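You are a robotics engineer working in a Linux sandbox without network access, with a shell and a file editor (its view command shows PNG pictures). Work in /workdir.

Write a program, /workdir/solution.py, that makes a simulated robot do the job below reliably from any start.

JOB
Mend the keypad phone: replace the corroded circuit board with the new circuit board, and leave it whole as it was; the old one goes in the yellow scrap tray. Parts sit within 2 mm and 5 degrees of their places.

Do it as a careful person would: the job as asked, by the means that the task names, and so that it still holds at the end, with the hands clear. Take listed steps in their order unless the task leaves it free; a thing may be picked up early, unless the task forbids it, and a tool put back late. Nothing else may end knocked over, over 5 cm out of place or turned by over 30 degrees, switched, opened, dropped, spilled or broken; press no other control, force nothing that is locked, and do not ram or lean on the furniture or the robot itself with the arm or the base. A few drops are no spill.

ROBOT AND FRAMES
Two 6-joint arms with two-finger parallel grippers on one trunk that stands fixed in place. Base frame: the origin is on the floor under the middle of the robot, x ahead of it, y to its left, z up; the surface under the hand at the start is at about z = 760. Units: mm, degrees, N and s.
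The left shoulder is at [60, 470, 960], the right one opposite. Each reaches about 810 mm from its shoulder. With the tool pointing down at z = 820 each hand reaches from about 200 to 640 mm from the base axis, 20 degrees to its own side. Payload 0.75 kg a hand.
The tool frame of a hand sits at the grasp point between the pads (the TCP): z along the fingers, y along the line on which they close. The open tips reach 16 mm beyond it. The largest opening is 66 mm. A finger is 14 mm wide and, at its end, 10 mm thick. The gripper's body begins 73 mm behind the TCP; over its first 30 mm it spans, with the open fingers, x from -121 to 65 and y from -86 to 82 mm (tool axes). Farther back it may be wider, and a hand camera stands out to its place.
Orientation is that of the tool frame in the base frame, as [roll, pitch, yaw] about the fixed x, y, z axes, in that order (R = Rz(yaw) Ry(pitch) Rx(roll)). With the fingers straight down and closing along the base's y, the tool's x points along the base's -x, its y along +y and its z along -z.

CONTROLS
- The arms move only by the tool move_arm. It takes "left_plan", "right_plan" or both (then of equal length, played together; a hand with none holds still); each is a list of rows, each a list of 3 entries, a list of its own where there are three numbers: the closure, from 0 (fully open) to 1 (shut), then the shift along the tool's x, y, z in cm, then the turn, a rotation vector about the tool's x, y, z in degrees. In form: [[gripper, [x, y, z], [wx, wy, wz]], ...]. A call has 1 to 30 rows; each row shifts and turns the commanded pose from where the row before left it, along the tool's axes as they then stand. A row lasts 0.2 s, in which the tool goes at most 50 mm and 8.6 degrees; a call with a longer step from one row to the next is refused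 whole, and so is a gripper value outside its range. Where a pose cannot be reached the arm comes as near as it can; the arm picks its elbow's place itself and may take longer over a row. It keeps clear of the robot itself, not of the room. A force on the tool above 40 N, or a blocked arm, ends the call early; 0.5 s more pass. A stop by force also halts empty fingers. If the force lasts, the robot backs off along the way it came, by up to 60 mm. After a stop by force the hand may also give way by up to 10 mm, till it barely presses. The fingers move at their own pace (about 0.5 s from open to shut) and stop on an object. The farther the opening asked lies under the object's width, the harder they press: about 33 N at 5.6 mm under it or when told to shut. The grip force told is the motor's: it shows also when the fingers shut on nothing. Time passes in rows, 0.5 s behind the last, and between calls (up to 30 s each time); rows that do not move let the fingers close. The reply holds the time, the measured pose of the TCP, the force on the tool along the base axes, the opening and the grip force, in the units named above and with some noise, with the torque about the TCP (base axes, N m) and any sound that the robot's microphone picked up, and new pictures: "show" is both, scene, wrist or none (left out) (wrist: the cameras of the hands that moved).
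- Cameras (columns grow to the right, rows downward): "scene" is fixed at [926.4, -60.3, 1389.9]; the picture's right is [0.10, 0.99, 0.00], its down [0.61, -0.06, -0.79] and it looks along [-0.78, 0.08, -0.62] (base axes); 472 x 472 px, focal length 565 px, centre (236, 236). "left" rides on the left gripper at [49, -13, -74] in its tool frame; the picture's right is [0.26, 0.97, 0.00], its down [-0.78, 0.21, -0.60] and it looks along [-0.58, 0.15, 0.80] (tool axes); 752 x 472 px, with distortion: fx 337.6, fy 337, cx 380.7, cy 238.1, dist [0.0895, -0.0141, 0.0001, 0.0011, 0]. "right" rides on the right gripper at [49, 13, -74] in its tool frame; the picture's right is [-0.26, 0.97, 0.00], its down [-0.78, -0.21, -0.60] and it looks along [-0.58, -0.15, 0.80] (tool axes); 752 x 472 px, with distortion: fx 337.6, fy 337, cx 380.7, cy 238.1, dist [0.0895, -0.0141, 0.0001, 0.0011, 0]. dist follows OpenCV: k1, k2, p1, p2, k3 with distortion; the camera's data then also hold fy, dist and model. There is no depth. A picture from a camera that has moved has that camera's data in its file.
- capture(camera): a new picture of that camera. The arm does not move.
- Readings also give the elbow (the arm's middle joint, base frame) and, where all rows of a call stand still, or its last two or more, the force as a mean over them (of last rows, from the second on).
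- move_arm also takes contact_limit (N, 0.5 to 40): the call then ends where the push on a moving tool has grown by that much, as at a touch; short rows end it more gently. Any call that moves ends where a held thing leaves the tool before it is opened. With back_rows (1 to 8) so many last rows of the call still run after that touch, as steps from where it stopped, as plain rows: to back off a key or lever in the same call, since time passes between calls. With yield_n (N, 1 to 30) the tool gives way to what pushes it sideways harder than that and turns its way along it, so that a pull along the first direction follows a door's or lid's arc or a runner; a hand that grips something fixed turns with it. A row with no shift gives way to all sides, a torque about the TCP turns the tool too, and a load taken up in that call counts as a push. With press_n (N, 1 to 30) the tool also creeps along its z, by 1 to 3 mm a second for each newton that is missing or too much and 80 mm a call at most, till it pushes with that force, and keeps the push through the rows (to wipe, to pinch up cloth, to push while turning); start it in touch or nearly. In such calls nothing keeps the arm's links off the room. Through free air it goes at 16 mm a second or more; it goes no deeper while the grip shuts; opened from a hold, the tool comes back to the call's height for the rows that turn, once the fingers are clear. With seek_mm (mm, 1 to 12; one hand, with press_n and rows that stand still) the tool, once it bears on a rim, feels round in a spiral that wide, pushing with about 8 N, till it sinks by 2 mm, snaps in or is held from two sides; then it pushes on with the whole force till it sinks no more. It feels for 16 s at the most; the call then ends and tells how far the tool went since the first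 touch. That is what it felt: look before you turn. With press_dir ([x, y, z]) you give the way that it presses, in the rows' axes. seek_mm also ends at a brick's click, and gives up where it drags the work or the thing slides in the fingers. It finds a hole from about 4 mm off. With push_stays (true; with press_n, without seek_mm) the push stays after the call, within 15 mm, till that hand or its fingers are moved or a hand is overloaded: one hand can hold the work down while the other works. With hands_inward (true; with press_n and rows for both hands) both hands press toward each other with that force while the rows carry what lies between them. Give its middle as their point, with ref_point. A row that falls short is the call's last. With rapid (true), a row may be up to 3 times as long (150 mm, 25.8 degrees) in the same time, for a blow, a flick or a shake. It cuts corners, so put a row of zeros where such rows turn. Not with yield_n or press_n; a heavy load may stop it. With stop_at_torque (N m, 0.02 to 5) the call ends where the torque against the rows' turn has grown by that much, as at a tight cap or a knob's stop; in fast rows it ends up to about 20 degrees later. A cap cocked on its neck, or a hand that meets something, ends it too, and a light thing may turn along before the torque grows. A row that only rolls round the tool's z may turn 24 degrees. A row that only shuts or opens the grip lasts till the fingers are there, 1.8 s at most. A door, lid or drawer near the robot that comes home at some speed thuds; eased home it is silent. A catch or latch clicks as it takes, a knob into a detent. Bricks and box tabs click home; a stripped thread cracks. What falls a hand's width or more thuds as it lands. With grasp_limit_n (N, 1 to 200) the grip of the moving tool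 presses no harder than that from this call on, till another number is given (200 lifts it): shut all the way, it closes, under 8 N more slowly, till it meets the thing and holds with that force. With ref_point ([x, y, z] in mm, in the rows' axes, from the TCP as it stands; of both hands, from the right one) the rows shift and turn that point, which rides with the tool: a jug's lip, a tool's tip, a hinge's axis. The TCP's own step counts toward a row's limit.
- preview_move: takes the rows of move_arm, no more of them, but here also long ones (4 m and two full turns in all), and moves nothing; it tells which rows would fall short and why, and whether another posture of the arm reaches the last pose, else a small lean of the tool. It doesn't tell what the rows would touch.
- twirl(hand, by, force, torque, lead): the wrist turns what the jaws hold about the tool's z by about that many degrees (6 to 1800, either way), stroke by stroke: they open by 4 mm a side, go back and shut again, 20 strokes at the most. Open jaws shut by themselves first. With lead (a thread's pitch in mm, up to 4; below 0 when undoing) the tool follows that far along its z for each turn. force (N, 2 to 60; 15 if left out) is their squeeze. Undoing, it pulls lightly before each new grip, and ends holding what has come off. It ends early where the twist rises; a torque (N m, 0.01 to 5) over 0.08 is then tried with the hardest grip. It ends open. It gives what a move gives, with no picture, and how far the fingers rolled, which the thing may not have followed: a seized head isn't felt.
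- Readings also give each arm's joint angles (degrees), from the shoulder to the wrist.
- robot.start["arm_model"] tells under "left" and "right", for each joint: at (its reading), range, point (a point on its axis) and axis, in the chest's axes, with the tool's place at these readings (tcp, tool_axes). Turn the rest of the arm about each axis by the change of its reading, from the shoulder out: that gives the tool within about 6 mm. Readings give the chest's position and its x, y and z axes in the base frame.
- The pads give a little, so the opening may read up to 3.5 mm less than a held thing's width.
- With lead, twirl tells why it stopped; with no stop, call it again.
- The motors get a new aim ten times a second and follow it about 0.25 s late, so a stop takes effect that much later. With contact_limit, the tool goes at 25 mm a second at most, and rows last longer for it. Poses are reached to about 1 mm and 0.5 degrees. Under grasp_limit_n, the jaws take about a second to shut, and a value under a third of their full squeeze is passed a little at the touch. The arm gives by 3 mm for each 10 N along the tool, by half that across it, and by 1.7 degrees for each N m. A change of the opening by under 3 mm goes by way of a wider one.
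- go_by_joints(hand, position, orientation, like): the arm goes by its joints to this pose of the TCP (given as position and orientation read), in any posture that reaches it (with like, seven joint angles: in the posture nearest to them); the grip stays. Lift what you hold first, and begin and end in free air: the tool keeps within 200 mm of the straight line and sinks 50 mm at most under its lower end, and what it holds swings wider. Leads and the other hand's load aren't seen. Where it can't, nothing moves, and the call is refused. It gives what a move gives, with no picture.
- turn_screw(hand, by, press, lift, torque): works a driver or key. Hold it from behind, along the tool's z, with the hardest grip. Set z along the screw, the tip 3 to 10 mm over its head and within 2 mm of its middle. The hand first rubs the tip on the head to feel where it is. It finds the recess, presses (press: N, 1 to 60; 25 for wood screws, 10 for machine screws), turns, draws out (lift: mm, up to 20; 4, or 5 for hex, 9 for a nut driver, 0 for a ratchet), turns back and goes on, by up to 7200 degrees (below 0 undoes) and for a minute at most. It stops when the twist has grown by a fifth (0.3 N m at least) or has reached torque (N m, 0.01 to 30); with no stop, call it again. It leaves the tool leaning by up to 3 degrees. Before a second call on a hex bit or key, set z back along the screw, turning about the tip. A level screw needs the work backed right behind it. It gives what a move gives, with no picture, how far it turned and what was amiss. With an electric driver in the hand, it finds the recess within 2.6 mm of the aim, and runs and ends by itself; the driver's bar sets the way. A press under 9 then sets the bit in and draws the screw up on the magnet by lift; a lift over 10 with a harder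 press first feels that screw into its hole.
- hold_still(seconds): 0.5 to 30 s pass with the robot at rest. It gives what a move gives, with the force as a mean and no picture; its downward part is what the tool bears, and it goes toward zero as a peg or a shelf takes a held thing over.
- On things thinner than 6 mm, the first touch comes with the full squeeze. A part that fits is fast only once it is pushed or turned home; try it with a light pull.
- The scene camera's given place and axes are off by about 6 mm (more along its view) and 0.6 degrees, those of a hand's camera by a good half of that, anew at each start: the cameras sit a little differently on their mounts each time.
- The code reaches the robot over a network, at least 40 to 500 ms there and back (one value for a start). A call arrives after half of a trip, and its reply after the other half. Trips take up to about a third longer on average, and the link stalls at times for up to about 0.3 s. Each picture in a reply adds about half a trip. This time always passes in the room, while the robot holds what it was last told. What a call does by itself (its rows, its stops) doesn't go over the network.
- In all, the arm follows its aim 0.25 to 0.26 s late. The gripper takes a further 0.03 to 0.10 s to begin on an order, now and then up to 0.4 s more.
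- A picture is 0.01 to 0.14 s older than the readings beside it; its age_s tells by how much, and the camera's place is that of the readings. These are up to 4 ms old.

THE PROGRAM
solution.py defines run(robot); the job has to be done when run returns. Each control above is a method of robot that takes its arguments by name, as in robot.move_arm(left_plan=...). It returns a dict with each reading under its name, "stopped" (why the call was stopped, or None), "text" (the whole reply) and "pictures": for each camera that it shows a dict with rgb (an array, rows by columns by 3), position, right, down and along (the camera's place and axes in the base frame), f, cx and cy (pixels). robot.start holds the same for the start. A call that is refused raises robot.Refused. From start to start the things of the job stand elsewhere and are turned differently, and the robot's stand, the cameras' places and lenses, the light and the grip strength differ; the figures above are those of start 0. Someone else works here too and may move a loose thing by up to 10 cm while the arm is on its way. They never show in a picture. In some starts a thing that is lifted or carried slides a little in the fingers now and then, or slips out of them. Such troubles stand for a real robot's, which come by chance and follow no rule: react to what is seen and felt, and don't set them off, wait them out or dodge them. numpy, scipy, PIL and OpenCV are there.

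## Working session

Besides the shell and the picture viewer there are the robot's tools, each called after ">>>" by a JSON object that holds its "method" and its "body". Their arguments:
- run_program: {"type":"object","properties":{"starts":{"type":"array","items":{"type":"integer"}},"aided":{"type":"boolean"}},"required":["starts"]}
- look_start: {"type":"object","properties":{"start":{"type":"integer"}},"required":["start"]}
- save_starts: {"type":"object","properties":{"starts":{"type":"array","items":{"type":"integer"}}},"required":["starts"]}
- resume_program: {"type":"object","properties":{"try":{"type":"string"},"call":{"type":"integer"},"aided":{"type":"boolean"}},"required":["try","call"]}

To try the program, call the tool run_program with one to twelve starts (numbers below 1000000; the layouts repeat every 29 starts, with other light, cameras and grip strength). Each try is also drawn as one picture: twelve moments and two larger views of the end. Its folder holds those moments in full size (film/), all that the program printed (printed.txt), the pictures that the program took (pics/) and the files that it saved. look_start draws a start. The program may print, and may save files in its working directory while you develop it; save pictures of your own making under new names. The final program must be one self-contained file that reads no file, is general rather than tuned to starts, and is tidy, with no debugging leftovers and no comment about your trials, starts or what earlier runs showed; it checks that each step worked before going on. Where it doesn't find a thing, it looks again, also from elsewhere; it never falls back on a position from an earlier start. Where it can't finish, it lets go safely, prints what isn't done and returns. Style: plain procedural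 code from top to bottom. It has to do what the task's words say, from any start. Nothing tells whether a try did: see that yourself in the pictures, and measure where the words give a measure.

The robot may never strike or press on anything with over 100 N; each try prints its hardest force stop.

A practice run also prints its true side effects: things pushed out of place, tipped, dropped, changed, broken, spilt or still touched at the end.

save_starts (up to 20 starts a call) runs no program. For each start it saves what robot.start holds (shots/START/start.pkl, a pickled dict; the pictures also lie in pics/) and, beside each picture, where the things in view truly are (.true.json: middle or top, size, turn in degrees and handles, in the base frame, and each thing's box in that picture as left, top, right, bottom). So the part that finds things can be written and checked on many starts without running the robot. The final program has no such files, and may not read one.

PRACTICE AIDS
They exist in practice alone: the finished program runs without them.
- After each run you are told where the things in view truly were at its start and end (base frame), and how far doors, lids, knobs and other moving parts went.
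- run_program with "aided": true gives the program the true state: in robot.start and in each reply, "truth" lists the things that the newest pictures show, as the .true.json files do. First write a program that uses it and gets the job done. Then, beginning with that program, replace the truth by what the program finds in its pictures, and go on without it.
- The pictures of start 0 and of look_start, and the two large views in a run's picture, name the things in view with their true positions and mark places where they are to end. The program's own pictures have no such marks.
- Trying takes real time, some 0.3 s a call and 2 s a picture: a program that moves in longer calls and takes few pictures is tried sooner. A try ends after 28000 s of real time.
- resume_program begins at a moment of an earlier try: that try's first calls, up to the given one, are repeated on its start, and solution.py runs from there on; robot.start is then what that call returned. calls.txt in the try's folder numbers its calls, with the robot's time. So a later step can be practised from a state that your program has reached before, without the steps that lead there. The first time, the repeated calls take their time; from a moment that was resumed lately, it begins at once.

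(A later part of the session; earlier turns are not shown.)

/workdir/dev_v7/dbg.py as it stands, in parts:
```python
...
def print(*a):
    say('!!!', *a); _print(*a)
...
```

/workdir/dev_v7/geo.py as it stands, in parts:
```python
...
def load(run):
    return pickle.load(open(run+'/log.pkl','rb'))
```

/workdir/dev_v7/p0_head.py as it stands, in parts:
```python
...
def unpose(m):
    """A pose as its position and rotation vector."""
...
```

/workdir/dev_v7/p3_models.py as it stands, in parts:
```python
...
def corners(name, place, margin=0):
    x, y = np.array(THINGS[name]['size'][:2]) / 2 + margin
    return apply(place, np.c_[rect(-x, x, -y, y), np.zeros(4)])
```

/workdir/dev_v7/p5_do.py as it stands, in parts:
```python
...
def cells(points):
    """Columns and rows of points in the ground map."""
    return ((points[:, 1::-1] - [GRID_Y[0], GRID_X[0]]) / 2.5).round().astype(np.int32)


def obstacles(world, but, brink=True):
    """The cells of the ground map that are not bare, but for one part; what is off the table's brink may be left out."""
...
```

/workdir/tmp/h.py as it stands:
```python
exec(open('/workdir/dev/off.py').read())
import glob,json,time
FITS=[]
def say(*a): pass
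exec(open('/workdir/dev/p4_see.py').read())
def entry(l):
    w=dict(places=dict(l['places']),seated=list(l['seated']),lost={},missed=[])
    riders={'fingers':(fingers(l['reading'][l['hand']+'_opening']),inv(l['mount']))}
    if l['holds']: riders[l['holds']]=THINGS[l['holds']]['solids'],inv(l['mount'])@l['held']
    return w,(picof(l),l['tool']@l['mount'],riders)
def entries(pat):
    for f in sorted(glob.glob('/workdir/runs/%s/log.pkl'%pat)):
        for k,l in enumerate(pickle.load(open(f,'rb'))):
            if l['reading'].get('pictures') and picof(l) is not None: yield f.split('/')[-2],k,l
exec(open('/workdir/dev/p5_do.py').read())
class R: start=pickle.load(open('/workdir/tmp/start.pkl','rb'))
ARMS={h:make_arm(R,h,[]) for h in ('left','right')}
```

```bash
cd /workdir; cat dev/p4_see.py dev/p3_models.py dev/dbg.py
```

```text
# ---------------------------------------------------------------- seeing

GRID_X, GRID_Y = np.arange(150, 700, 2.5), np.arange(-650, 650, 2.5)   # the cells of the ground map
UNSEEN, FREE, TAKEN = 0, 1, 2


def seat_of(world, name):
    return world['places']['holder'] @ THINGS[name]['seat']


def place_of(world, name):
    if name in world['seated'] and 'holder' in world['places']:
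        return seat_of(world, name)
    return world['places'].get(name)


def hand_view(arm):
    """The hand camera's newest picture, its pose, and the things that ride in front of it."""
    riders = {'fingers': (fingers(opening(arm)), inv(arm['mount']))}
    if arm['holds']:
        riders[arm['holds']] = THINGS[arm['holds']]['solids'], inv(arm['mount']) @ arm['held']
    return arm['reading']['pictures'][arm['hand']], tool(arm) @ arm['mount'], riders


def scene_view(world):
    pic = world['robot'].capture(camera='scene')['pictures']['scene']
    u, _, vt = np.linalg.svd(np.c_[pic['right'], pic['down'], pic['along']])
    eye = pose(*pic['position'])
    eye[:3, :3] = u @ vt
    return pic, eye, {}


def calibrate(arm):
    """Measure how the camera sits on the hand, from the outlines of the fingers."""
    nominal, found = MOUNT[arm['hand']], []
    for gap in (44, 54, OPEN):
        pic = set_grip(arm, gap, show=True)['pictures'][arm['hand']]
        fits = [fit(pic, fingers(opening(arm), 'dark'), inv(nominal @ pose(z=depth)), (2.5, 2.5, 4, 0.3, 0.3, 0.3),
                    pivot=nominal, reaches=(30, 10, 4, 3)) for depth in (-8, 0, 8)]
        found.append(unpose(inv(max(fits, key=lambda f: f['score'])['seen'] @ nominal)))
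    arm['mount'] = nominal @ pose(*np.median(found, 0))
    say('mount', arm['hand'], np.median(found, 0), np.ptp(found, axis=0)[:3])  #DBG


def surroundings(world, name, view):
    """A thing's model, the bodies that may hide it and those that may lie behind it."""
    _, eye, riders = view
    front, behind = [body for other, body in riders.items() if other != name], []
    for other in THINGS:
        if other != name and place_of(world, other) is not None and not (name == 'holder' and other in world['seated']):
            covers = 'seat' in THINGS[other] and 'seat' not in THINGS[name]
            (front if covers else behind).append((THINGS[other]['solids'], inv(eye) @ place_of(world, other)))
    return phone(world['seated']) if name == 'holder' else THINGS[name], front, behind


def fit_near(world, name, view, place, wide):
    """Fit a thing near a place: its pose, how well edges and colours agree, and a merit for comparing places."""
    pic, eye, _ = view
    thing, front, behind = surroundings(world, name, view)
    seen = inv(eye) @ place
    far = np.clip(12 * pic['f'] / norm(seen[:3, 3]), 8, 40).round()
    lean = 8 if 'seat' in thing else 4
    spread, reaches = ((7, 7, 9, lean, lean, 6), (far, max(far // 3, 6), 4, 3)) if wide else ((2, 2, 2, 1, 1, 1), (10, 4, 3))
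    found = fit(pic, thing['solids'], seen, spread, front, behind, reaches=reaches)
    alike, shown = likeness(pic, thing, found['seen'], front, behind)
    place = eye @ found['seen']
    merit = (found['score'] + 0.3 * alike - 0.003 * slope(place) - 0.5 * max(0.6 - shown, 0)
             - 0.01 * max(TABLE - 10 - place[2, 3], 0))
    return dict(found, place=place, alike=alike, merit=merit)


def refit(world, name, view, found):
    """Fit again from the last fit while that gains; a part that fits poorly is also tried tipped to either side."""
    for _ in range(3):
        tips = (0, -15, 15) if 'seat' in THINGS[name] and 0.6 < found['score'] < 0.85 else (0,)
        again = max((fit_near(world, name, view, found['place'] @ pose(rx=tip), True) for tip in tips), key=lambda f: f['merit'])
        gain, found = again['merit'] - found['merit'], max(found, again, key=lambda f: f['merit'])
        if gain < 0.015:
            break
    return found


def either_end(world, name, view, found, place):
    """Refine a fit, or the fit of the thing lying end for end at a place if that is better."""
    turned = fit_near(world, name, view, place @ pose(rz=180), True)
    return refit(world, name, view, turned if turned['score'] > found['score'] + 0.02 else found)


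def spot(world, name, view, guess, afresh=False):
    """The pose in which a picture shows a thing near a guess, or None; afresh, it may also lie end for end."""
    best = fit_near(world, name, view, guess, afresh)
    if afresh:
        best = either_end(world, name, view, best, guess)
        if best['score'] < 0.82:
            best = either_end(world, name, view, best, best['place'])
    elif best['score'] < 0.82:
        wide = fit_near(world, name, view, guess, True)
        if wide['score'] > max(best['score'] + 0.1, 0.45):
            wide = refit(world, name, view, wide)
        best = max(best, wide, key=lambda f: f['score'])
    world['last'] = world.get('last', '') + ' %s %.2f/%.2f' % (name[:3], best['score'], best['alike'])  #DBG
    FITS.append((name, best))  #DBG
    in_hand = name in view[2]
    return best['place'] if best['score'] > 0.58 and (in_hand or best['alike'] > 0.3) else None


def search(world, name, view, near=None):
    """The most likely pose of a thing anywhere in a picture, with its merit."""
    pic, eye, _ = view
    thing, front, _ = surroundings(world, name, view)
    guesses = likely_places(pic, eye, thing, TABLE + 4 * ('seat' in thing), front, near, 160)
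    if 'seat' in thing:
        guesses += likely_places(pic, eye, thing, TABLE + 28, front, world['places']['holder'], 70, count=2)
    if not guesses:
        return dict(merit=0.0, place=None)

    def merit(found):
        rivals = [place for other, place in world['places'].items() if other != name and not {name, other} & {'holder', 'tray'}]
        crowded = any(apart(found['place'], place) < 35 for place in rivals)
        misses = sum(other == name and apart(found['place'], place) < 15 for other, place in world['missed'])
        return found['merit'] - 0.15 * crowded - 0.08 * misses

    fits = [fit_near(world, name, view, guess @ pose(rz=turn), True) for guess, turn in product(guesses, (0, 180))]
    best = refit(world, name, view, max(fits, key=merit))
    world['last'] = world.get('last', '') + ' %s m%.2f %.2f/%.2f' % (name[:3], merit(best), best['score'], best['alike'])  #DBG
    FITS.append((name, best))  #DBG
    return dict(best, merit=merit(best))


def locate(world, arm, name, afresh):
    """The pose in which the hand camera shows a thing at its last place or, afresh, round it; else None."""
    guess, view = world['places'][name], hand_view(arm)
    found = spot(world, name, view, guess, afresh)
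    if found is None and afresh:
        ring = [fit_near(world, name, view, shifted(guess, x, y), True) for x, y in disc(0, 0, 20)]
        best = max(ring, key=lambda f: f['merit'])
        best = max(either_end(world, name, view, best, best['place']), search(world, name, view, guess), key=lambda f: f['merit'])
        found = best['place'] if best['merit'] > 0.95 else None
    return found


def lose(world, name):
    """Give up a thing's place, so that it is looked for anew."""
    world['missed'].append((name, world['places'].pop(name)))
    world['lost'].setdefault(name, world['missed'][-1][1])
    raise Trouble('the %s is not where it was' % name)


def sight_holder(world, arm, afresh=False):
    """Correct the arm's readings by what its camera sees of the holder; a first sight also sets where its base stands."""
    holder, found = world['places']['holder'], locate(world, arm, 'holder', afresh)
    first, arm['has_bearings'] = not arm['has_bearings'], False
    if found is None and afresh and not world['lost'].keys() - {'holder'}:
        lose(world, 'holder')
    if found is None:
        raise Trouble('the holder is not seen')
    if arm['offset'].any() and apart(found, holder) > 25:
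        world['places']['holder'] = level(found, TABLE)
        raise Trouble('the holder has moved')
    if abs(heading(inv(holder) @ found)) > 90:
        holder = world['places']['holder'] = holder @ pose(rz=180)
    seen = holder @ inv(found) @ tool(arm)
    if first:
        shift = (wrist(seen) - wrist(forward(arm, arm['q'])[0])) * [1, 1, 0]
        arm['points'], arm['tool'] = arm['points'] + shift, shifted(arm['tool'], *shift)
        say('base', arm['hand'], shift, 'holder', unpose(holder))  #DBG
    q = inverse(arm, seen, arm['q'] + arm['offset'], least_bend=3)
    if q is None or np.abs(q - arm['q']).max() > 30:
        raise Trouble('the view of the holder does not agree with the arm')
    arm['offset'], arm['has_bearings'] = q - arm['q'], True


def watch(world, arm, name, afresh=False):
    """Measure a loose thing anew in the hand camera's picture; give how far it is from where it was thought."""
    guess, found = world['places'][name], locate(world, arm, name, afresh)
    if found is None:
        lose(world, name)
    world['places'][name] = found
    world['lost'].pop(name, None)
    return norm(found[:3, 3] - guess[:3, 3])


def glance(world, arm, name):
    """Note where a thing is if the hand camera's picture, taken from afar, shows it round its last place."""
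    found = locate(world, arm, name, True) if name in world['places'] else None
    if found is not None:
        world['places'][name] = found if 'seat' in THINGS[name] else standing(found, hand_view(arm)[1])
    note(world, arm, 'glance', extra='%s %s' % (name, found is not None and unpose(world['places'][name])))  #DBG


def spans(arm, name):
    """Whether the fingers stand as far apart as a part is wide."""
    return -9 < opening(arm) - THINGS[name]['size'][1] < 2


def is_holding(arm):
    return arm['holds'] is not None and spans(arm, arm['holds'])


def watch_held(world, arm):
    """Check that the part is still between the fingers, and measure how it hangs there; a faint outline must be in place."""
    name, view, last = arm['holds'], hand_view(arm), tool(arm) @ arm['held']
    if is_holding(arm):
        for droop in (0, 15, -15, 30, -30):
            found = spot(world, name, view, tool(arm) @ pose(z=TIP, ry=droop) @ pose(z=-TIP) @ arm['held'])
            if found is not None:
                arm['held'] = inv(tool(arm)) @ found
                return
        faint = fit_near(world, name, view, last, False)
        if faint['score'] > 0.35 and norm(unpose(inv(last) @ faint['place'])) < 2.5:
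            say('faint', faint['score'])  #DBG
            return
    raise Trouble('the %s has slipped' % name)


def look_for_rest(world, view):
    """Note the rest if a picture shows it by the new board."""
    if 'rest' not in world['places']:
        best = search(world, 'rest', view, near=world['places']['new board'])
        others = [place for name, place in world['places'].items() if name != 'new board']
        if best['merit'] > 0.9 and all(apart(best['place'], place) > 60 for place in others):
            world['places']['rest'] = standing(best['place'], view[1])


def observe(world, arm, name, afresh=False):
    """Update all that matters for handling a part; give how far the part is from where it was thought."""
    places = world['places']
    if name in world['seated']:
        sight_holder(world, arm, afresh)
        return 0.0
    change = watch(world, arm, name, afresh)
    if afresh and name == 'new board':
        look_for_rest(world, hand_view(arm))
    for other in ('rest', 'tray') if afresh else ():
        if other in places and apart(places[other], places[name]) < 110:
            found = spot(world, other, hand_view(arm), places[other], True)
            if found is not None:
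                places[other] = found
                watch(world, arm, name)
    return change


def map_ground(world, view):
    """Mark where a picture shows bare table and where something else."""
    pic, eye, riders = view
    image, known = unfold(pic, eye, GRID_X, GRID_Y, TABLE, riders.values())
    tint = image @ CHANNELS[1:].T / (image.sum(2, keepdims=True) + 30)
    usual = np.median(tint[known & (GRID_X[:, None] > 300)], 0)
    along, across = tint @ usual / (usual @ usual), tint @ (usual[::-1] * [1, -1]) / (usual @ usual)
    thin = cv2.morphologyEx(image.min(2), cv2.MORPH_TOPHAT, np.ones((5, 5))) > 60
    other = (along < 0.22) | (np.abs(across) > 0.05 + 0.13 * along) | thin
    _, labels, stats, _ = cv2.connectedComponentsWithStats(other.astype(np.uint8))
    bare = ~other | (stats[labels, cv2.CC_STAT_AREA] < 8)
    known &= np.hypot(GRID_X[:, None] - eye[0, 3], GRID_Y - eye[1, 3]) < 1.3 * (eye[2, 3] - TABLE)
    world['ground'][known] = np.where(bare, FREE, TAKEN)[known]


def rest_arm(arm):
    travel(arm, pose(290, 330 * arm['side'], TABLE + 260) @ DOWN, 150)


def facing(arm, point, offset, limit):
    """A pose at an offset over a point, turned away from the shoulder and leaning about the point as far as the reach needs."""
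    way = point[:2] - arm['points'][1, :2]
    for lean in range(0, limit, 3):
        goal = pose(*point, rz=np.degrees(np.arctan2(way[1], way[0]))) @ pose(ry=-lean) @ offset @ DOWN
        if reach(arm, goal) < 580:
            break
    return goal


def view_from_above(arm, point, height):
    arm['grip'] = 0.0
    travel(arm, pulled_in(arm, facing(arm, np.r_[point, TABLE], pose(-15 - 0.17 * height, 0, height), 22)), 110, show=True)
    return hand_view(arm)


def use(world, arm):
    """Clear the way for an arm, and let it take its bearings from the holder if it has none."""
    if world['busy'] is not arm and world['busy'] is not None:
        rest_arm(world['busy'])
    world['busy'] = arm
    if 'holder' not in world['places'] or arm['has_bearings']:
        return
    for heights in (170, 240, 130, 200), (110, 140):
        for height in heights:
            view_from_above(arm, world['places']['holder'][:2, 3], height)
            if locate(world, arm, 'holder', True) is not None:
                break
            note(world, arm, 'unseen')  #DBG
        sight_holder(world, arm, afresh=True)
        note(world, arm, 'adjust', extra=arm['offset'])  #DBG
    glance(world, arm, 'tray')


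def arm_for(world, point):
    """The arm at work if the point is within its reach, else the nearer one."""
    arm = world['busy']
    if arm is None or norm(point - arm['points'][1, :2]) > 615:
        arm = world['arms']['left' if point[1] > 0 else 'right']
    use(world, arm)
    return arm


def survey(world, arm, point):
    """Look down on a point from high up and add what is seen to the ground map; near the holder, the view is set by it."""
    use(world, arm)
    pic, eye, riders = view = view_from_above(arm, point, 240)
    holder = world['places'].get('holder')
    if holder is not None and norm(point - holder[:2, 3]) < 160:
        found = spot(world, 'holder', view, holder, True)
        if found is not None and norm(unpose(inv(holder) @ found)[3:]) < 8:
            view = pic, holder @ inv(found) @ eye, riders
            say('anchor', unpose(inv(holder) @ found))  #DBG
    map_ground(world, view)
    note(world, arm, 'survey', ground=world['ground'].copy())  #DBG
    return view


def standing(place, eye):
    """A pose set upright on the table, moved there along the line of sight."""
    sight = place[:3, 3] - eye[:3, 3]
    return level(shifted(place, *sight * (TABLE - place[2, 3]) / sight[2]), TABLE)


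def find(world, name):
    """Look for a thing round its last place, with the scene camera and all over the table; ask less of it with each view."""
    last = world['lost'].get(name)
    middle = world['places'].get('holder', pose(400)) if last is None else last
    tour = sorted((pose(x, y) for x in (350, 490) for y in (170, 340, 0, -170, -340)), key=lambda place: apart(place, middle))
    stops = [(None, None)] + [(place, None) for place in tour]
    if last is not None:
        around = [(shifted(last, *way), last) for way in ((-90, 0), (70, 0), (0, 110), (0, -110))]
        stops[:0] = [(last, last), (None, last)] + around
    best = dict(merit=0.0)
    for count, (over, near) in enumerate(stops):
        if over is None:
            view = scene_view(world)
        else:
            point = np.array([np.clip(over[0, 3], 280, 620), over[1, 3]])
            try:
                view = survey(world, arm_for(world, point), point)
            except Trouble as trouble:
                if name != 'holder' and 'holder' not in world['places']:
                    raise
                print(trouble)
                continue
        found = search(world, name, view, near)
        say('find', name, over is not None and point, world.pop('last', ''), None if found['place'] is None else unpose(found['place']))  #DBG
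        if found['merit'] > max(best['merit'], 0.65):
            best = found if 'seat' in THINGS[name] else dict(found, place=standing(found['place'], view[1]))
            if over is None or apart(over, best['place']) > 50:
                stops.insert(count + 1, (best['place'], best['place']))
        if best['merit'] > max(1.02 - 0.015 * count, 0.88):
            world['places'][name] = best['place']
            return
    raise Trouble('the %s is not found' % name)


def find_all(world, names):
    for name in names:
        if name not in world['places']:
            find(world, name)


# ---------------------------------------------------------------- the things (x along them, z up from their foot)

def board(paint, shield):
    outline = np.array([[54.1, -13], [54.1, 21.15], [-54.1, 21.15], [-54.1, -21.15], [45.9, -21.15]])
    solids = [prism(outline, 0, 1.5, paint), prism(disc(42.9, 0, 4), 1.5, 4, 'dark'),
              prism(rect(-27.65, -3.75, -20, 20), 1.5, 4.55, shield, paint),
              prism(rect(2.3, 32.15, -20, 20), 1.5, 4.55, shield, paint)]
    return dict(size=(108, 42, 5), seat=pose(0, 0, 26), grips=(-20, -12, 12, 20, 28), tips=-1.0, gap=48, solids=solids)


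# Of a part: seat is its pose in the holder, grips are the places along it where it may be taken, tips is the fingertips'
# height then and gap their opening; presses are the points at which it is pressed into its catches.
THINGS = {
    'holder': dict(size=(118, 52, 26), solids=[
        prism(rect(-74.7, 74.7, -47.6, 47.6), 0, 10.7, 'plate', 'plate_side'),
        prism(rect(-58.75, 58.75, -25.7, 25.7, 7), 20.2, 25.05, 'blue', 'blue_side'),
        prism(rect(-49.8, 4.8, -19.2, 19.2), 25.05, 25.1, 'white'), prism(rect(9.7, 47.6, -18.2, 18.2), 25.05, 25.1, 'white'),
        *[prism(rect(x - 5.35, x + 5.35, -16.7, 16.7), 10.7, 22.2, 'dark') for x in (-64.45, 64.45)],
        *[prism(disc(x, y, 2.8), 22.2, 22.5, 'steel') for x in (-64.9, 64.9) for y in (-10, 10)]]),
    'tray': dict(size=(150, 85, 22), solids=[prism(rect(-75, 75, -42.7, 42.7, 8.4), 9, 22, 'yellow')], walls=[
        prism(rect(*sides), 0, 22, 'yellow')
        for sides in ((-75, -70, -43, 43), (70, 75, -43, 43), (-75, 75, -43, -38), (-75, 75, 38, 43))]),
    'rest': dict(size=(120, 64, 5), solids=[
        prism(rect(-60, 60, -32, 32), 0, 4, 'sky'), prism(rect(-45, 45, -13, 13), 4, 11, 'sky')]),
    'cover': dict(size=(119, 53, 8), seat=pose(0, 0, 34), grips=(-18, 0, 18), tips=1.7, gap=64,
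                  presses=((0, 8.1), (-32, 8.1), (30, 8.1)), solids=[
        prism(rect(-59.5, 59.5, -26.4, 26.4, 7.3), 0, 8.1, 'blue', 'blue_side'),
        prism(rect(37.7, 47.3, -5, 5), 8.1, 8.15, 'black')]),
    'battery': dict(size=(62, 40, 7.5), seat=pose(-16.6, 0, 34), grips=(0,), tips=1.6, gap=50, solids=[
        prism(rect(-30.8, 30.8, -19.8, 19.8), 0, 7.45, 'white'), prism(rect(21.9, 29.6, -19, 19), 7.45, 7.5, 'red')]),
    'frame': dict(size=(118, 52, 7), seat=pose(0, 0, 26.5), grips=(-18, 0, 18), tips=1.8, gap=63,
                  presses=((-2, 7), (-30, 7), (38, 11)), solids=[
        prism(rect(-59, 59, -25.65, 25.65, 7), 0, 7, 'grey', 'grey_side'), prism(rect(24, 54, -23, 23), 7, 11, 'grey'),
        prism(rect(-37.4, -3.4, -14.9, 14.9), 7, 7.05, 'white'), prism(rect(2.25, 6.6, -18, 18), 7, 7.05, 'red')]),
    'old board': board('mould', 'mould'),
    'new board': board('green', 'white')}


def phone(parts):
    """The holder and the parts that are seated in it, as one thing."""
    solids, (length, width, height) = list(THINGS['holder']['solids']), THINGS['holder']['size']
    for name in parts:
        shift = THINGS[name]['seat'][:3, 3]
        height = max(height, shift[2] + THINGS[name]['size'][2])
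        for solid in THINGS[name]['solids']:
            planes = solid['planes'] + np.outer(solid['planes'][:, :3] @ shift, [0, 0, 0, 1])
            solids.append(dict(solid, planes=planes, edges=solid['edges'] + np.r_[shift, 0, 0, 0]))
    return dict(size=(length, width, height), solids=solids)


def corners(name, place, margin=0):
    x, y = np.array(THINGS[name]['size'][:2]) / 2 + margin
    return apply(place, np.c_[rect(-x, x, -y, y), np.zeros(4)])


import pickle, time
np.set_printoptions(precision=1, suppress=True, linewidth=200)
LOG, FITS, LINES, T0 = [], [], [], [0]
def say(*a):
    LINES.append(' '.join(str(x) for x in a))
def note(world, arm, tag, ref=None, part=None, extra='', **more):
    t, r = tool(arm), arm['reading']
    u = unpose((inv(ref) if ref is not None else np.eye(4)) @ (t @ inv(DOWN) if part is None else part))
    say('%3d %4.0f %s %-6s' % (len(LOG), r['time'], arm['hand'][0], tag), u.round(1) + 0, 'F', force(arm).round(0) + 0, 'o', opening(arm), (r['stopped'] or '')[:18], world.pop('last', ''), extra)
    LOG.append(dict(tag=tag, hand=arm['hand'], reading=r, tool=t, mount=arm['mount'].copy(), offset=arm['offset'].copy(), aim=arm['aim'].copy(), held=arm['held'], holds=arm['holds'],
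                    fits=list(FITS), places=dict(world['places']), seated=list(world['seated']), **more))
    FITS.clear()
_take_reading = take_reading
def take_reading(arm, reading):
    for l in reading['text'].split('\n'):
        if 'heard' in l.lower(): say('   ', l, '%.0f' % reading['time'])
    return _take_reading(arm, reading)
_print = print
def print(*a):
    say('!!!', *a); _print(*a)
def dump():
    pickle.dump(LOG, open('log.pkl', 'wb'))
    open('trace.txt', 'w').write('\n'.join(LINES) + '\n')
```

```bash
cd /workdir; ls runs/046_start138; grep -n -E "touch|slid|PLAN|look|grip|spot" runs/046_start138/trace.txt | cut -c1-260 | head -80; cat runs/046_start138/printed.txt | head -30; cat tmp/lp.py
```

```text
calls.txt
film
film.png
log.pkl
pics
printed.txt
solution.py
trace.txt
13:PLAN cover aside right 0 0 table 5.9 short 0.0
19:  9   88 r look   [-36.8  -2.8  81.2  -1.3   0.4   0.2] F [-2. -2. -1.] o 65.8   hol 0.96/0.87 cover moved 0 slope 0.0
25: 14  100 r grip   [445.9 -55.8 814.    0.1  -0.2   0. ] F [1. 1. 5.] o 52.5   
27:spot [ 452.5 -322.5] 0.1747568485087356
33: 21  126 r look   [-33.6   0.1  53.9  -0.1  -0.4   0.2] F [ 3.  0. -1.] o 63.5   cov 0.94/0.88 tra 0.65/0.56 cov 0.94/0.88 cover moved 0 slope 0.2
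34:PLAN battery aside right 0 0 table 5.3 short 0.0
38: 25  163 r look   [-23.3  -1.7  81.   -0.7   0.1   0. ] F [-4. -4. -1.] o 50.6   hol 0.97/0.90 battery moved 0 slope 0.0
41: 28  171 r grip   [426.6 -56.4 812.5   0.1   0.4   0.1] F [1. 1. 0.] o 39.1   
43:spot [ 312.5 -197.5] 0.1747568485087356
48: 34  193 r look   [-20.    2.6  54.7  -0.3   0.1   0.1] F [2. 2. 0.] o 49.8   bat 0.88/0.94 battery moved 0 slope 0.1
49:PLAN frame aside right 0 0 table 5.5 short 0.0
51: 36  216 r look   [-35.7   1.5  78.4  -1.    0.2   0.1] F [-4. -4. -1.] o 62.9   hol 0.97/0.86 frame moved 0 slope 0.0
56: 41  227 r grip   [445.2 -55.8 808.6   0.3  -0.3   0.1] F [0. 0. 2.] o 51.1   
60: 43  246 r look   [-35.9  -1.2  54.2  -0.5  -0.2   0.6] F [-1. -2. -1.] o 63.0   fra 0.94/0.85 frame moved 2 slope 0.4
62:PLAN frame aside right -18 0 table 5.9 short 0.0
64: 46  270 r look   [-36.   -0.5  83.7  -0.3  -1.    0.3] F [-2. -2.  0.] o 63.2   fra 0.95/0.84 frame moved 0 slope 0.9
67: 49  276 r grip   [428.7 -56.2 806.9  -0.2   0.3   0.1] F [-2. -2.  0.] o 51.0   
71: 51  294 r look   [-35.3  -0.2  58.2   0.4  -0.7   0.1] F [1. 2. 0.] o 62.9   fra 0.95/0.84 frame moved 2 slope 0.4
73:PLAN frame aside right 0 180 table 6.6 short 0.0
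75: 54  322 r look   [  23.5  -15.7   73.7   -1.5   -1.5 -180. ] F [5. 6. 0.] o 63.0   fra 0.89/0.78 frame moved 1 slope 0.3
80: 58  330 r grip   [ 443.7  -56.1  805.     0.5   -0.4 -179.9] F [-1. -1.  0.] o 51.4   
82:spot [ 467.5 -615. ] 0.1747568485087356
88: 62  355 r look   [-37.1  -1.8  59.5   0.1  -0.7   0.8] F [-3. -2.  0.] o 62.5   fra 0.95/0.82 tra 0.93/0.82 fra 0.95/0.82 frame moved 3 slope 0.7
89: 63  358 r look   [-36.6  -1.2  54.9   0.1  -0.5   0. ] F [0. 0. 0.] o 62.5   fra 0.95/0.83 tra 0.91/0.85 fra 0.95/0.83 frame moved 0 slope 0.6
90:PLAN old board tray right -12 0 direct 1.7 short 0.0
91: 64  361 r look   [-33.4  -0.4  86.4  -0.3  -0.3   0.2] F [-2. -1.  0.] o 47.8   hol 0.94/0.79 old board moved 0 slope 0.0
95: 68  371 r grip   [432.3 -56.3 802.9   0.1  -0.1   0. ] F [2. 2. 0.] o 41.2   
104: 77  396 r look   [-33.6   0.9  53.3  -0.4   0.4   0.2] F [0. 0. 0.] o 47.9   old 0.88/0.83 tra 0.91/0.59 old 0.88/0.83 old board moved 1 slope 0.4
105:PLAN new board seat left -12 0 table 5.8 short 0.0
108: 79  420 l look   [-47.3   8.6  76.3  -6.6  -7.8   0.8] F [ 1. -1. -1.] o 48.0   new 0.86/0.63 res m0.77 0.63/0.58 new board moved 3 slope 10.5
112: 83  429 l grip   [441.8 105.7 786.8   9.9   4.5 -51.9] F [ 2. -2.  3.] o 41.0   
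114:spot [357.5  25. ] 0.1747568485087356
119: 89  450 l look   [-32.3  -0.2  58.3  -0.7   1.1  -0.7] F [ 0.  1. -1.] o 48.0   new 0.93/0.89 res m0.23 0.19/0.22 new board moved 3 slope 1.2
120:PLAN new board seat right -20 0 direct 2.1 short 0.0
121: 90  461 r look   [-30.9  -0.1  80.5  -0.8   1.4   0.4] F [-2. -3.  0.] o 47.9   new 0.95/0.88 res m0.43 0.31/0.44 new board moved 2 slope 1.1
126: 95  472 r grip   [340.4  24.1 777.7   0.3  -0.8   0.9] F [1. 2. 1.] o 40.9   
134:103  495 r look   [-31.3   1.2  60.8  -0.4   1.2  -0.5] F [ 2.  4. -1.] o 48.0   new 0.93/0.82 new board moved 6 slope 1.2
136:PLAN frame seat right -18 0 direct 44.3 short 19.2
137:105  498 r look   [-38.2  -1.5  82.1   0.   -0.8   0. ] F [ 0.  2. -2.] o 62.9   fra 0.95/0.84 tra 0.92/0.65 fra 0.95/0.84 frame moved 1 slope 1.1
140:107  507 r touch  [ 444.2 -137.8  825.     0.2   -0.2   41. ] F [-1. -1. -1.] o 66.0   fra 0.94/0.77 tra 0.93/0.64 fra 0.94/0.82 fra 0.95/0.82 tra 0.84/0.60 fra 0.95/0.84 [ 437.2 -140.7  759.6    0.5    1.2   -4.1] shift [-25.   0.   0.]
141:108  513 r touch  [ 3.2  1.9  1.5  0.  -0.8  0. ] F [ 0. -1.  6.] o 20.4 stopped in row 9 (  
142:109  516 r slid   [ 4.2 -3.1  1.  -0.2 -1.1  0.1] F [4. 1. 5.] o 20.5   
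143:PLAN frame seat right -18 0 direct 54.1 short 23.1
144:110  521 r look   [-42.8   1.   81.3   0.3  -1.3   0.4] F [ 2.  2. -1.] o 63.0   fra 0.95/0.83 tra 0.93/0.65 fra 0.95/0.84 frame moved 8 slope 1.0
147:112  530 r touch  [ 429.  -140.1  825.     0.    -0.2   41.6] F [ 0.  1. -1.] o 66.3   fra 0.94/0.76 tra 0.94/0.66 fra 0.94/0.84 fra 0.94/0.80 tra 0.82/0.54 fra 0.94/0.84 [ 420.5 -143.1  759.9    0.8    1.1   -4.1] shift [25.  0.  0.]
148:113  536 r touch  [ 2.2 -0.3  2.5  0.  -0.7 -0.1] F [0. 0. 4.] o 19.9 stopped in row 8 (  
149:114  539 r slid   [ 2.2  5.4  1.7  0.3 -0.4  0.1] F [-6. -2.  9.] o 19.7   
150:PLAN frame seat right -18 0 direct 52.0 short 22.3
151:115  544 r look   [-32.4  -4.6  82.8   0.2  -1.3   0.4] F [1. 1. 0.] o 62.8   fra 0.94/0.84 tra 0.91/0.65 fra 0.94/0.84 frame moved 6 slope 1.3
154:117  554 r touch  [ 449.4 -135.7  824.3    0.1    0.1   40.6] F [ 1.  0. -1.] o 66.0   fra 0.94/0.78 tra 0.93/0.64 fra 0.94/0.82 fra 0.94/0.82 tra 0.84/0.61 fra 0.94/0.82 [ 441.7 -139.1  760.1    0.7    1.1   -3.9] shift [-50.   0.   0.]
155:118  559 r touch  [ 2.2 -0.8  2.   0.  -0.6 -0.2] F [0. 0. 5.] o 19.9 stopped in row 8 (  
156:119  564 r slid   [ 0.6 -1.7 -0.9 -0.4 -0.5  0. ] F [-2. -1.  1.] o 19.9   
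157:PLAN frame seat right -18 0 direct 52.1 short 22.4
158:120  569 r look   [-49.3  -2.1  82.9   0.   -0.9   0.9] F [1. 0. 0.] o 63.4   fra 0.94/0.83 tra 0.92/0.60 fra 0.94/0.83 frame moved 13 slope 0.9
161:122  578 r touch  [ 412.7 -135.6  823.6    0.1   -0.2   43.3] F [0. 0. 0.] o 63.4   fra 0.94/0.75 tra 0.94/0.66 fra 0.94/0.83 fra 0.94/0.81 tra 0.82/0.49 fra 0.94/0.82 [ 405.9 -139.2  760.5    0.8    1.1   -4.2] shift [-25.   0.   0.]
162:123  584 r touch  [ 1.6 -0.8  0.8  0.1 -0.4  0. ] F [1. 0. 3.] o 19.8 stopped in row 9 (  
163:124  587 r slid   [ 4.9 -2.5 -0.1 -0.3 -1.1  0. ] F [4. 2. 7.] o 20.1   
164:PLAN frame seat right -18 0 direct 19.9 short 9.5
165:125  592 r look   [-44.    0.1  82.4   0.3  -1.3   0.8] F [1. 1. 0.] o 62.8   fra 0.95/0.85 tra 0.91/0.59 fra 0.95/0.84 frame moved 8 slope 0.8
168:127  601 r touch  [ 398.5 -135.   824.2    0.2   -0.4   44.7] F [1. 2. 0.] o 65.7   fra 0.94/0.76 tra 0.92/0.64 fra 0.94/0.85 fra 0.94/0.81 tra 0.81/0.48 fra 0.94/0.84 [ 389.6 -139.5  760.4    0.9    1.    -4.3] shift [-25.   0.   0.]
169:128  607 r touch  [ 1.4 -1.   1.8  0.1 -0.4  0. ] F [0. 1. 4.] o 20.0 stopped in row 7 (  
170:129  610 r slid   [ 5.5 -3.2  1.7 -0.2 -1.3  0. ] F [2. 0. 4.] o 20.4   
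171:PLAN frame seat right -18 0 direct 16.0 short 7.9
172:130  615 r look   [-38.   -0.5  83.7   0.6  -1.3   0.8] F [3. 2. 0.] o 62.8   fra 0.95/0.84 frame moved 2 slope 1.3
175:132  623 r touch  [ 373.2 -134.6  823.2    0.1   -0.2   46.6] F [-2. -1. -1.] o 65.9   fra 0.94/0.82 fra 0.95/0.86 [ 367.9 -138.7  760.1    0.9    1.    -4.3] shift [25.  0.  0.]
176:133  628 r touch  [ 2.1 -1.   2.4  0.  -0.7 -0.3] F [-1.  1.  4.] o 19.8 stopped in row 8 (  
177:134  632 r slid   [ 1.9  6.4  1.8  0.3 -0.5  0.1] F [-4. -1. 11.] o 19.0   
179:PLAN frame seat right -18 0 direct 43.2 short 18.8
180:135  639 r look   [-30.1  -4.3  83.1   0.4  -1.3   0.1] F [-1.  0.  0.] o 62.8   fra 0.95/0.88 tra 0.92/0.60 fra 0.95/0.88 frame moved 8 slope 1.3
183:137  648 r touch  [ 393.  -129.8  824.7    0.    -0.1   45.4] F [-2. -2. -1.] o 65.7   fra 0.94/0.82 tra 0.93/0.63 fra 0.94/0.84 fra 0.95/0.84 tra 0.81/0.48 fra 0.95/0.83 [ 386.8 -134.3  760.4    0.6    1.2   -4.1] shift [-24.1  -6.5   0. ]
184:138  654 r touch  [ 3.  -1.1  1.9  0.  -0.8 -0.2] F [0. 1. 4.] o 20.0 stopped in row 8 (  
185:139  657 r slid   [ 5.  -2.3  1.6 -0.2 -1.3  0.1] F [3. 2. 6.] o 20.3   
186:PLAN frame seat right -18 0 direct 15.3 short 7.6
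187:140  662 r look   [-39.1   0.2  82.8   0.4  -1.4   0.1] F [1. 2. 0.] o 63.2   fra 0.94/0.84 frame moved 2 slope 1.3
191:144  671 r grip   [ 349.8 -138.5  783.4    0.3   -0.2   -3.9] F [ 0. -1. 10.] o 0.0   
193:PLAN frame seat right -18 0 direct 17.8 short 7.4
194:145  677 r look   [-34.6 -23.7  81.5  -0.1  -1.6   6.1] F [0. 0. 0.] o 63.0   fra 0.86/0.79 frame moved 22 slope 1.6
197:148  684 r grip   [ 348.6 -114.3  780.4    0.2    0.7   -9.8] F [-1. -1.  0.] o 51.2   
203:151  705 r look   [-30.5 -15.9  53.9   0.1  -0.6   4.2] F [ 0. -1. -1.] o 62.6   fra 0.87/0.81 frame moved 14 slope 0.7
204:PLAN frame seat right -18 0 direct 0.0 short 0.0
the right hand was stopped: stopped in row 6 (right hand): the held thing left the tool; the commanded pose is now the measured one
the right hand was stopped: stopped in row 3 (right hand): the held thing left the tool; the commanded pose is now the measured one
the right hand was stopped: stopped in row 7 (right hand): the held thing left the tool; the commanded pose is now the measured one
no grasp suits the frame
the fingers missed the frame
the right hand was stopped: stopped in row 9 (right hand): the held thing left the tool; the commanded pose is now the measured one
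The phone is mended and the old board is in the tray.
exec(open('/workdir/tmp/h.py').read())
def loadpic(run,k):
    p=glob.glob('/workdir/runs/%s/pics/%03d_*.png'%(run,k))[-1][:-4]
    d=json.load(open(p+'.json')); d['rgb']=cv2.imread(p+'.png')[:,:,::-1].copy()
    u,_,vt=np.linalg.svd(np.c_[d['right'],d['down'],d['along']]); eye=pose(*d['position']); eye[:3,:3]=u@vt
    return d,eye,p.split('_')[-1]
```

```bash
cd /workdir; cat tmp/w6.py; cat tmp/h.py; python tmp/w6.py 046_start138 -1; sed -n 82,90p runs/046_start138/trace.txt | cut -c1-240; sed -n 186,215p runs/046_start138/trace.txt | cut -c1-220
```

```text
exec(open('/workdir/tmp/lp.py').read())
L=pickle.load(open('/workdir/runs/%s/log.pkl'%sys.argv[1],'rb'))
l=[l for l in L if 'ground' in l][int(sys.argv[2])]
g=l['ground']; w=dict(places=l['places'],ground=g)
m=np.array([[60,60,60],[255,255,255],[0,0,255]],np.uint8)[g]; m[(obstacles(w,None)>0)&(g!=2)]=(255,0,0)
m=cv2.resize(m[:157,160:360][::-1,::-1],(600,472),interpolation=cv2.INTER_NEAREST)
cv2.imwrite('/workdir/tmp/a.png',np.hstack([m,picof(l)['rgb'][:,:,::-1]]))
exec(open('/workdir/dev/off.py').read())
import glob,json,time
FITS=[]
def say(*a): pass
exec(open('/workdir/dev/p4_see.py').read())
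def entry(l):
    w=dict(places=dict(l['places']),seated=list(l['seated']),lost={},missed=[])
    riders={'fingers':(fingers(l['reading'][l['hand']+'_opening']),inv(l['mount']))}
    if l['holds']: riders[l['holds']]=THINGS[l['holds']]['solids'],inv(l['mount'])@l['held']
    return w,(picof(l),l['tool']@l['mount'],riders)
def entries(pat):
    for f in sorted(glob.glob('/workdir/runs/%s/log.pkl'%pat)):
        for k,l in enumerate(pickle.load(open(f,'rb'))):
            if l['reading'].get('pictures') and picof(l) is not None: yield f.split('/')[-2],k,l
exec(open('/workdir/dev/p5_do.py').read())
class R: start=pickle.load(open('/workdir/tmp/start.pkl','rb'))
ARMS={h:make_arm(R,h,[]) for h in ('left','right')}
spot [ 467.5 -615. ] 0.1747568485087356
 60  335 r carry  [-1.   1.3 -2.2 -0.2  0.2 -0.1] F [4. 4. 0.] o 51.4   fra 0.94/0.82 [   0.4    0.1   18.5    0.1   -0.  -179.9]
!!! the right hand was stopped: stopped in row 7 (right hand): the held thing left the tool; the commanded pose is now the measured one
anchor [ 2.2 -1.6 -1.  -0.2 -0.3 -0.3]
 61  346 r survey [ 405.5 -184.1 1000.    -0.1   -0.3   39.3] F [ 0. -1.  0.] o 65.6   hol 0.90/0.54 
find frame [ 448.4 -148.7]  fra m1.18 0.94/0.82 [ 436.2 -140.9  762.9    1.     2.2   -3.7]
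 62  355 r look   [-37.1  -1.8  59.5   0.1  -0.7   0.8] F [-3. -2.  0.] o 62.5   fra 0.95/0.82 tra 0.93/0.82 fra 0.95/0.82 frame moved 3 slope 0.7
 63  358 r look   [-36.6  -1.2  54.9   0.1  -0.5   0. ] F [0. 0. 0.] o 62.5   fra 0.95/0.83 tra 0.91/0.85 fra 0.95/0.83 frame moved 0 slope 0.6
PLAN old board tray right -12 0 direct 1.7 short 0.0
PLAN frame seat right -18 0 direct 15.3 short 7.6
140  662 r look   [-39.1   0.2  82.8   0.4  -1.4   0.1] F [1. 2. 0.] o 63.2   fra 0.94/0.84 frame moved 2 slope 1.3
141  665 r take25 [-1.  -1.  28.   0.   0.5 -0.3] F [-2. -2.  1.] o 63.2   fra 0.95/0.80 
142  667 r take0  [ 2.2  1.3  4.7 -0.3  0.3 -0.4] F [1. 0. 6.] o 63.6   fra 0.94/0.81 
143  669 r take0  [ 2.1  1.4  5.1  0.3 -0.1 -0.4] F [-1. -2. 12.] o 64.3   fra 0.94/0.82 
144  671 r grip   [ 349.8 -138.5  783.4    0.3   -0.2   -3.9] F [ 0. -1. 10.] o 0.0   
!!! the fingers missed the frame
PLAN frame seat right -18 0 direct 17.8 short 7.4
145  677 r look   [-34.6 -23.7  81.5  -0.1  -1.6   6.1] F [0. 0. 0.] o 63.0   fra 0.86/0.79 frame moved 22 slope 1.6
146  680 r take25 [-1.7 -1.6 24.1  0.1  1.1  0.3] F [1. 1. 0.] o 63.0   fra 0.85/0.84 
147  682 r take0  [0.1 0.6 1.  0.1 0.5 0.1] F [-1. -1.  0.] o 63.0   fra 0.82/0.84 
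148  684 r grip   [ 348.6 -114.3  780.4    0.2    0.7   -9.8] F [-1. -1.  0.] o 51.2   
149  687 r lift   [ 347.8 -115.6  793.5   -0.2    0.9   -9.8] F [0. 0. 0.] o 51.2   fra 0.78/0.83 [-0.1 -0.1  0.7  0.   0.5  0. ]
!!! the right hand was stopped: stopped in row 9 (right hand): the held thing left the tool; the commanded pose is now the measured one
anchor [ 3.1  3.7  1.3 -0.5 -0.2 -4.6]
150  695 r survey [ 328.9 -160.9  998.7    0.     0.3   48.7] F [ 0.  0. -1.] o 65.8   hol 0.91/0.71 
find frame [ 366.7 -117.8]  fra m1.19 0.93/0.86 [ 351.3 -130.6  758.6    1.6    1.2   -1.2]
151  705 r look   [-30.5 -15.9  53.9   0.1  -0.6   4.2] F [ 0. -1. -1.] o 62.6   fra 0.87/0.81 frame moved 14 slope 0.7
PLAN frame seat right -18 0 direct 0.0 short 0.0
152  707 r look   [-37.5  -2.2  84.1   0.3  -1.    0.2] F [-1. -1. -1.] o 62.6   fra 0.88/0.84 frame moved 0 slope 1.4
153  710 r take25 [ 0.1  0.4 27.4 -0.1  0.5 -0.1] F [ 0. -2. -1.] o 62.6   fra 0.85/0.83 
154  712 r take0  [ 1.8  2.1  1.9 -0.2  0.4 -0.2] F [2. 3. 0.] o 62.6   fra 0.87/0.82 
155  714 r take0  [ 0.6  0.7 -1.3  0.   0.2 -0.2] F [ 3.  2. -2.] o 62.6   fra 0.86/0.82 
156  716 r grip   [ 329.2 -114.9  777.3    0.     0.4   -6.1] F [1. 1. 0.] o 51.0   
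157  718 r lift   [ 327.9 -117.   790.5   -0.6    0.6   -6.1] F [ 0. -1. -2.] o 51.0   fra 0.82/0.83 [ 0.3 -0.1 -1.7 -0.2  0.1  0.1]
158  721 r carry  [ 0.7  1.4  0.8  0.5 -0.4  0.1] F [0. 2. 0.] o 51.0   fra 0.81/0.67 [-17.9   0.1  17.   -0.4   0.2   0. ]
159  724 r carry  [ 0.3  1.  -1.  -0.3 -0.1 -0.3] F [0. 0. 1.] o 51.0   fra 0.82/0.66 [-17.8   0.   17.   -0.2   0.2   0.3]
160  727 r carry  [-0.3  0.6 -2.5 -0.2  0.2  0.3] F [ 1.  2. -1.] o 51.0   fra 0.83/0.75 [-17.6   0.   16.6  -0.4   0.1   0.1]
161  730 r seat8  [-1.   0.7  7.   0.   0.2  0.1] F [ 1.  0. -1.] o 51.0   hol 0.85/0.89 fra 0.86/0.83 hol 0.89/0.85 
162  732 r seat3  [0.  1.8 6.2 0.2 0.  0.1] F [-2. -3. -1.] o 51.0   fra 0.92/0.87 hol 0.91/0.85 
```

View /workdir/runs/046_start138/film.png

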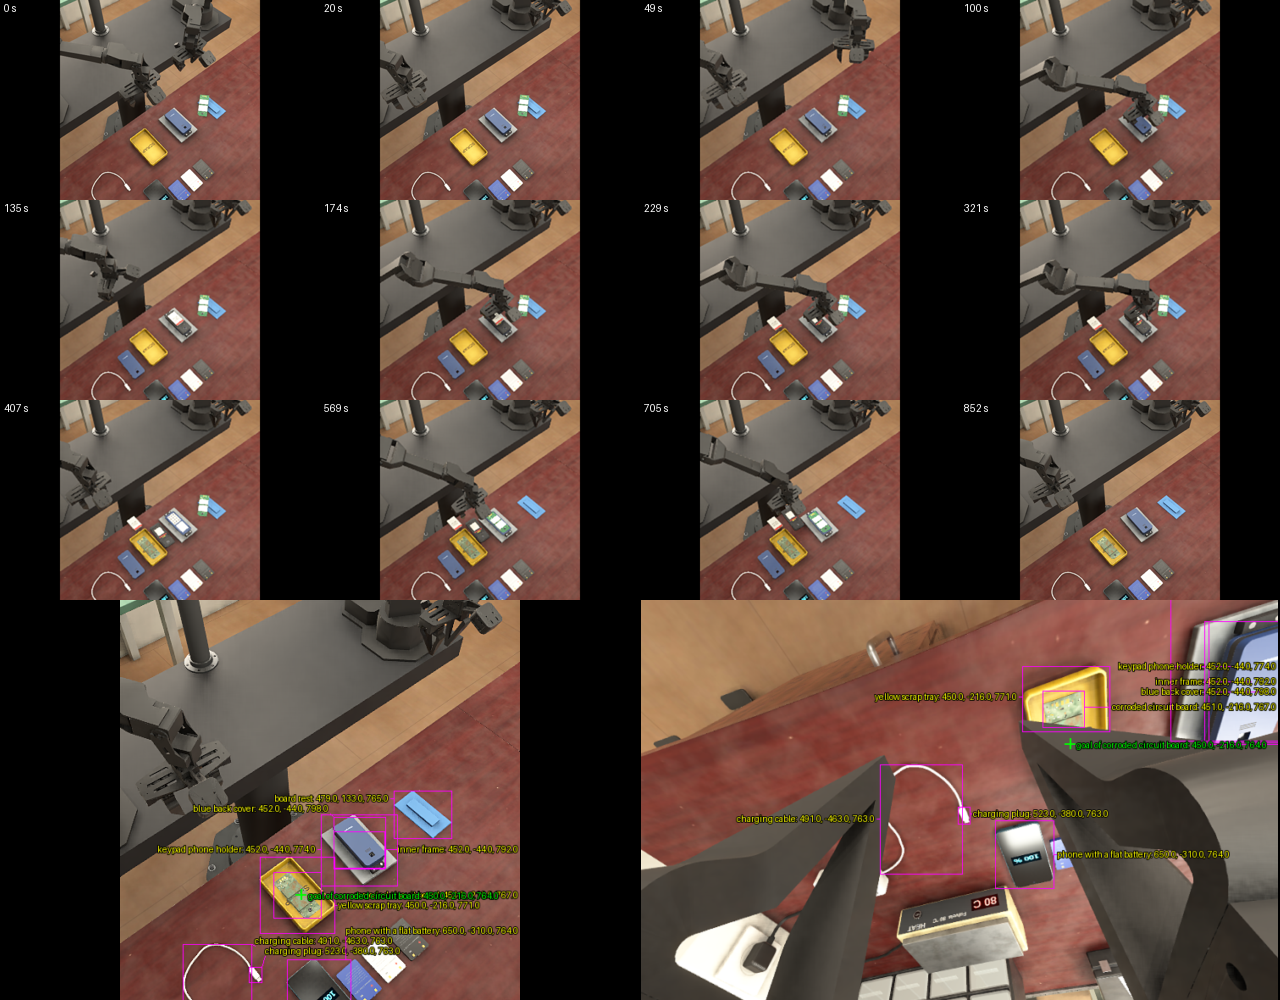

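```bash
cd /workdir; cat > tmp/s1.py <<'E'
exec(open('/workdir/tmp/lp.py').read())
def note(*a,**k): pass
L=pickle.load(open('/workdir/runs/046_start138/log.pkl','rb'))
ims=[]
for k,l in enumerate(L):
    if l['tag']=='touch' and L[k-1]['tag']=='survey':
        g=L[k-1]['ground']; w=dict(places=l['places'],ground=g,seated=l['seated'])
        ob=obstacles(w,'frame')
        m=np.array([[60,60,60],[255,255,255],[0,0,255]],np.uint8)[g]; m[(ob>0)&(g!=2)]=(255,0,0); m[(ob==0)&(g==2)]=(0,255,255)
        cv2.polylines(m,[cells(corners('frame',l['places']['frame']))],True,(0,160,0))
        ims.append(cv2.resize(m[20:180,140:290][::-1,::-1],(300,320),interpolation=cv2.INTER_NEAREST))
        print(k,{n:unpose(p).round() for n,p in l['places'].items()})
ims+= [np.zeros_like(ims[0])]*(8-len(ims))
cv2.imwrite('/workdir/tmp/a.png',np.vstack([np.hstack(ims[:4]),np.hstack(ims[4:8])]))
E
python tmp/s1.py | cut -c1-500 | head -3
```

```text
107 {'holder': array([444., -56., 760.,   0.,   0.,   0.]), 'tray': array([ 445., -222.,  760.,    2.,    1.,  179.]), 'cover': array([ 455., -321.,  761.,    0.,    0.,    0.]), 'battery': array([ 313., -196.,  761.,    0.,    0.,    0.]), 'frame': array([ 437., -141.,  760.,    1.,    1.,   -4.]), 'old board': array([ 445., -222.,  763.,    0.,   -0.,   -0.])}
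112 {'holder': array([444., -56., 760.,   0.,   0.,   0.]), 'tray': array([ 445., -221.,  760.,    2.,    1.,  179.]), 'cover': array([ 455., -321.,  761.,    0.,    0.,    0.]), 'battery': array([ 313., -196.,  761.,    0.,    0.,    0.]), 'frame': array([ 421., -143.,  760.,    1.,    1.,   -4.]), 'old board': array([ 445., -222.,  763.,    0.,   -0.,   -0.])}
117 {'holder': array([444., -56., 760.,   0.,   0.,   0.]), 'tray': array([ 446., -221.,  759.,    2.,    1.,  179.]), 'cover': array([ 455., -321.,  761.,    0.,    0.,    0.]), 'battery': array([ 313., -196.,  761.,    0.,    0.,    0.]), 'frame': array([ 442., -139.,  760.,    1.,    1.,   -4.]), 'old board': array([ 445., -222.,  763.,    0.,   -0.,   -0.])}
```

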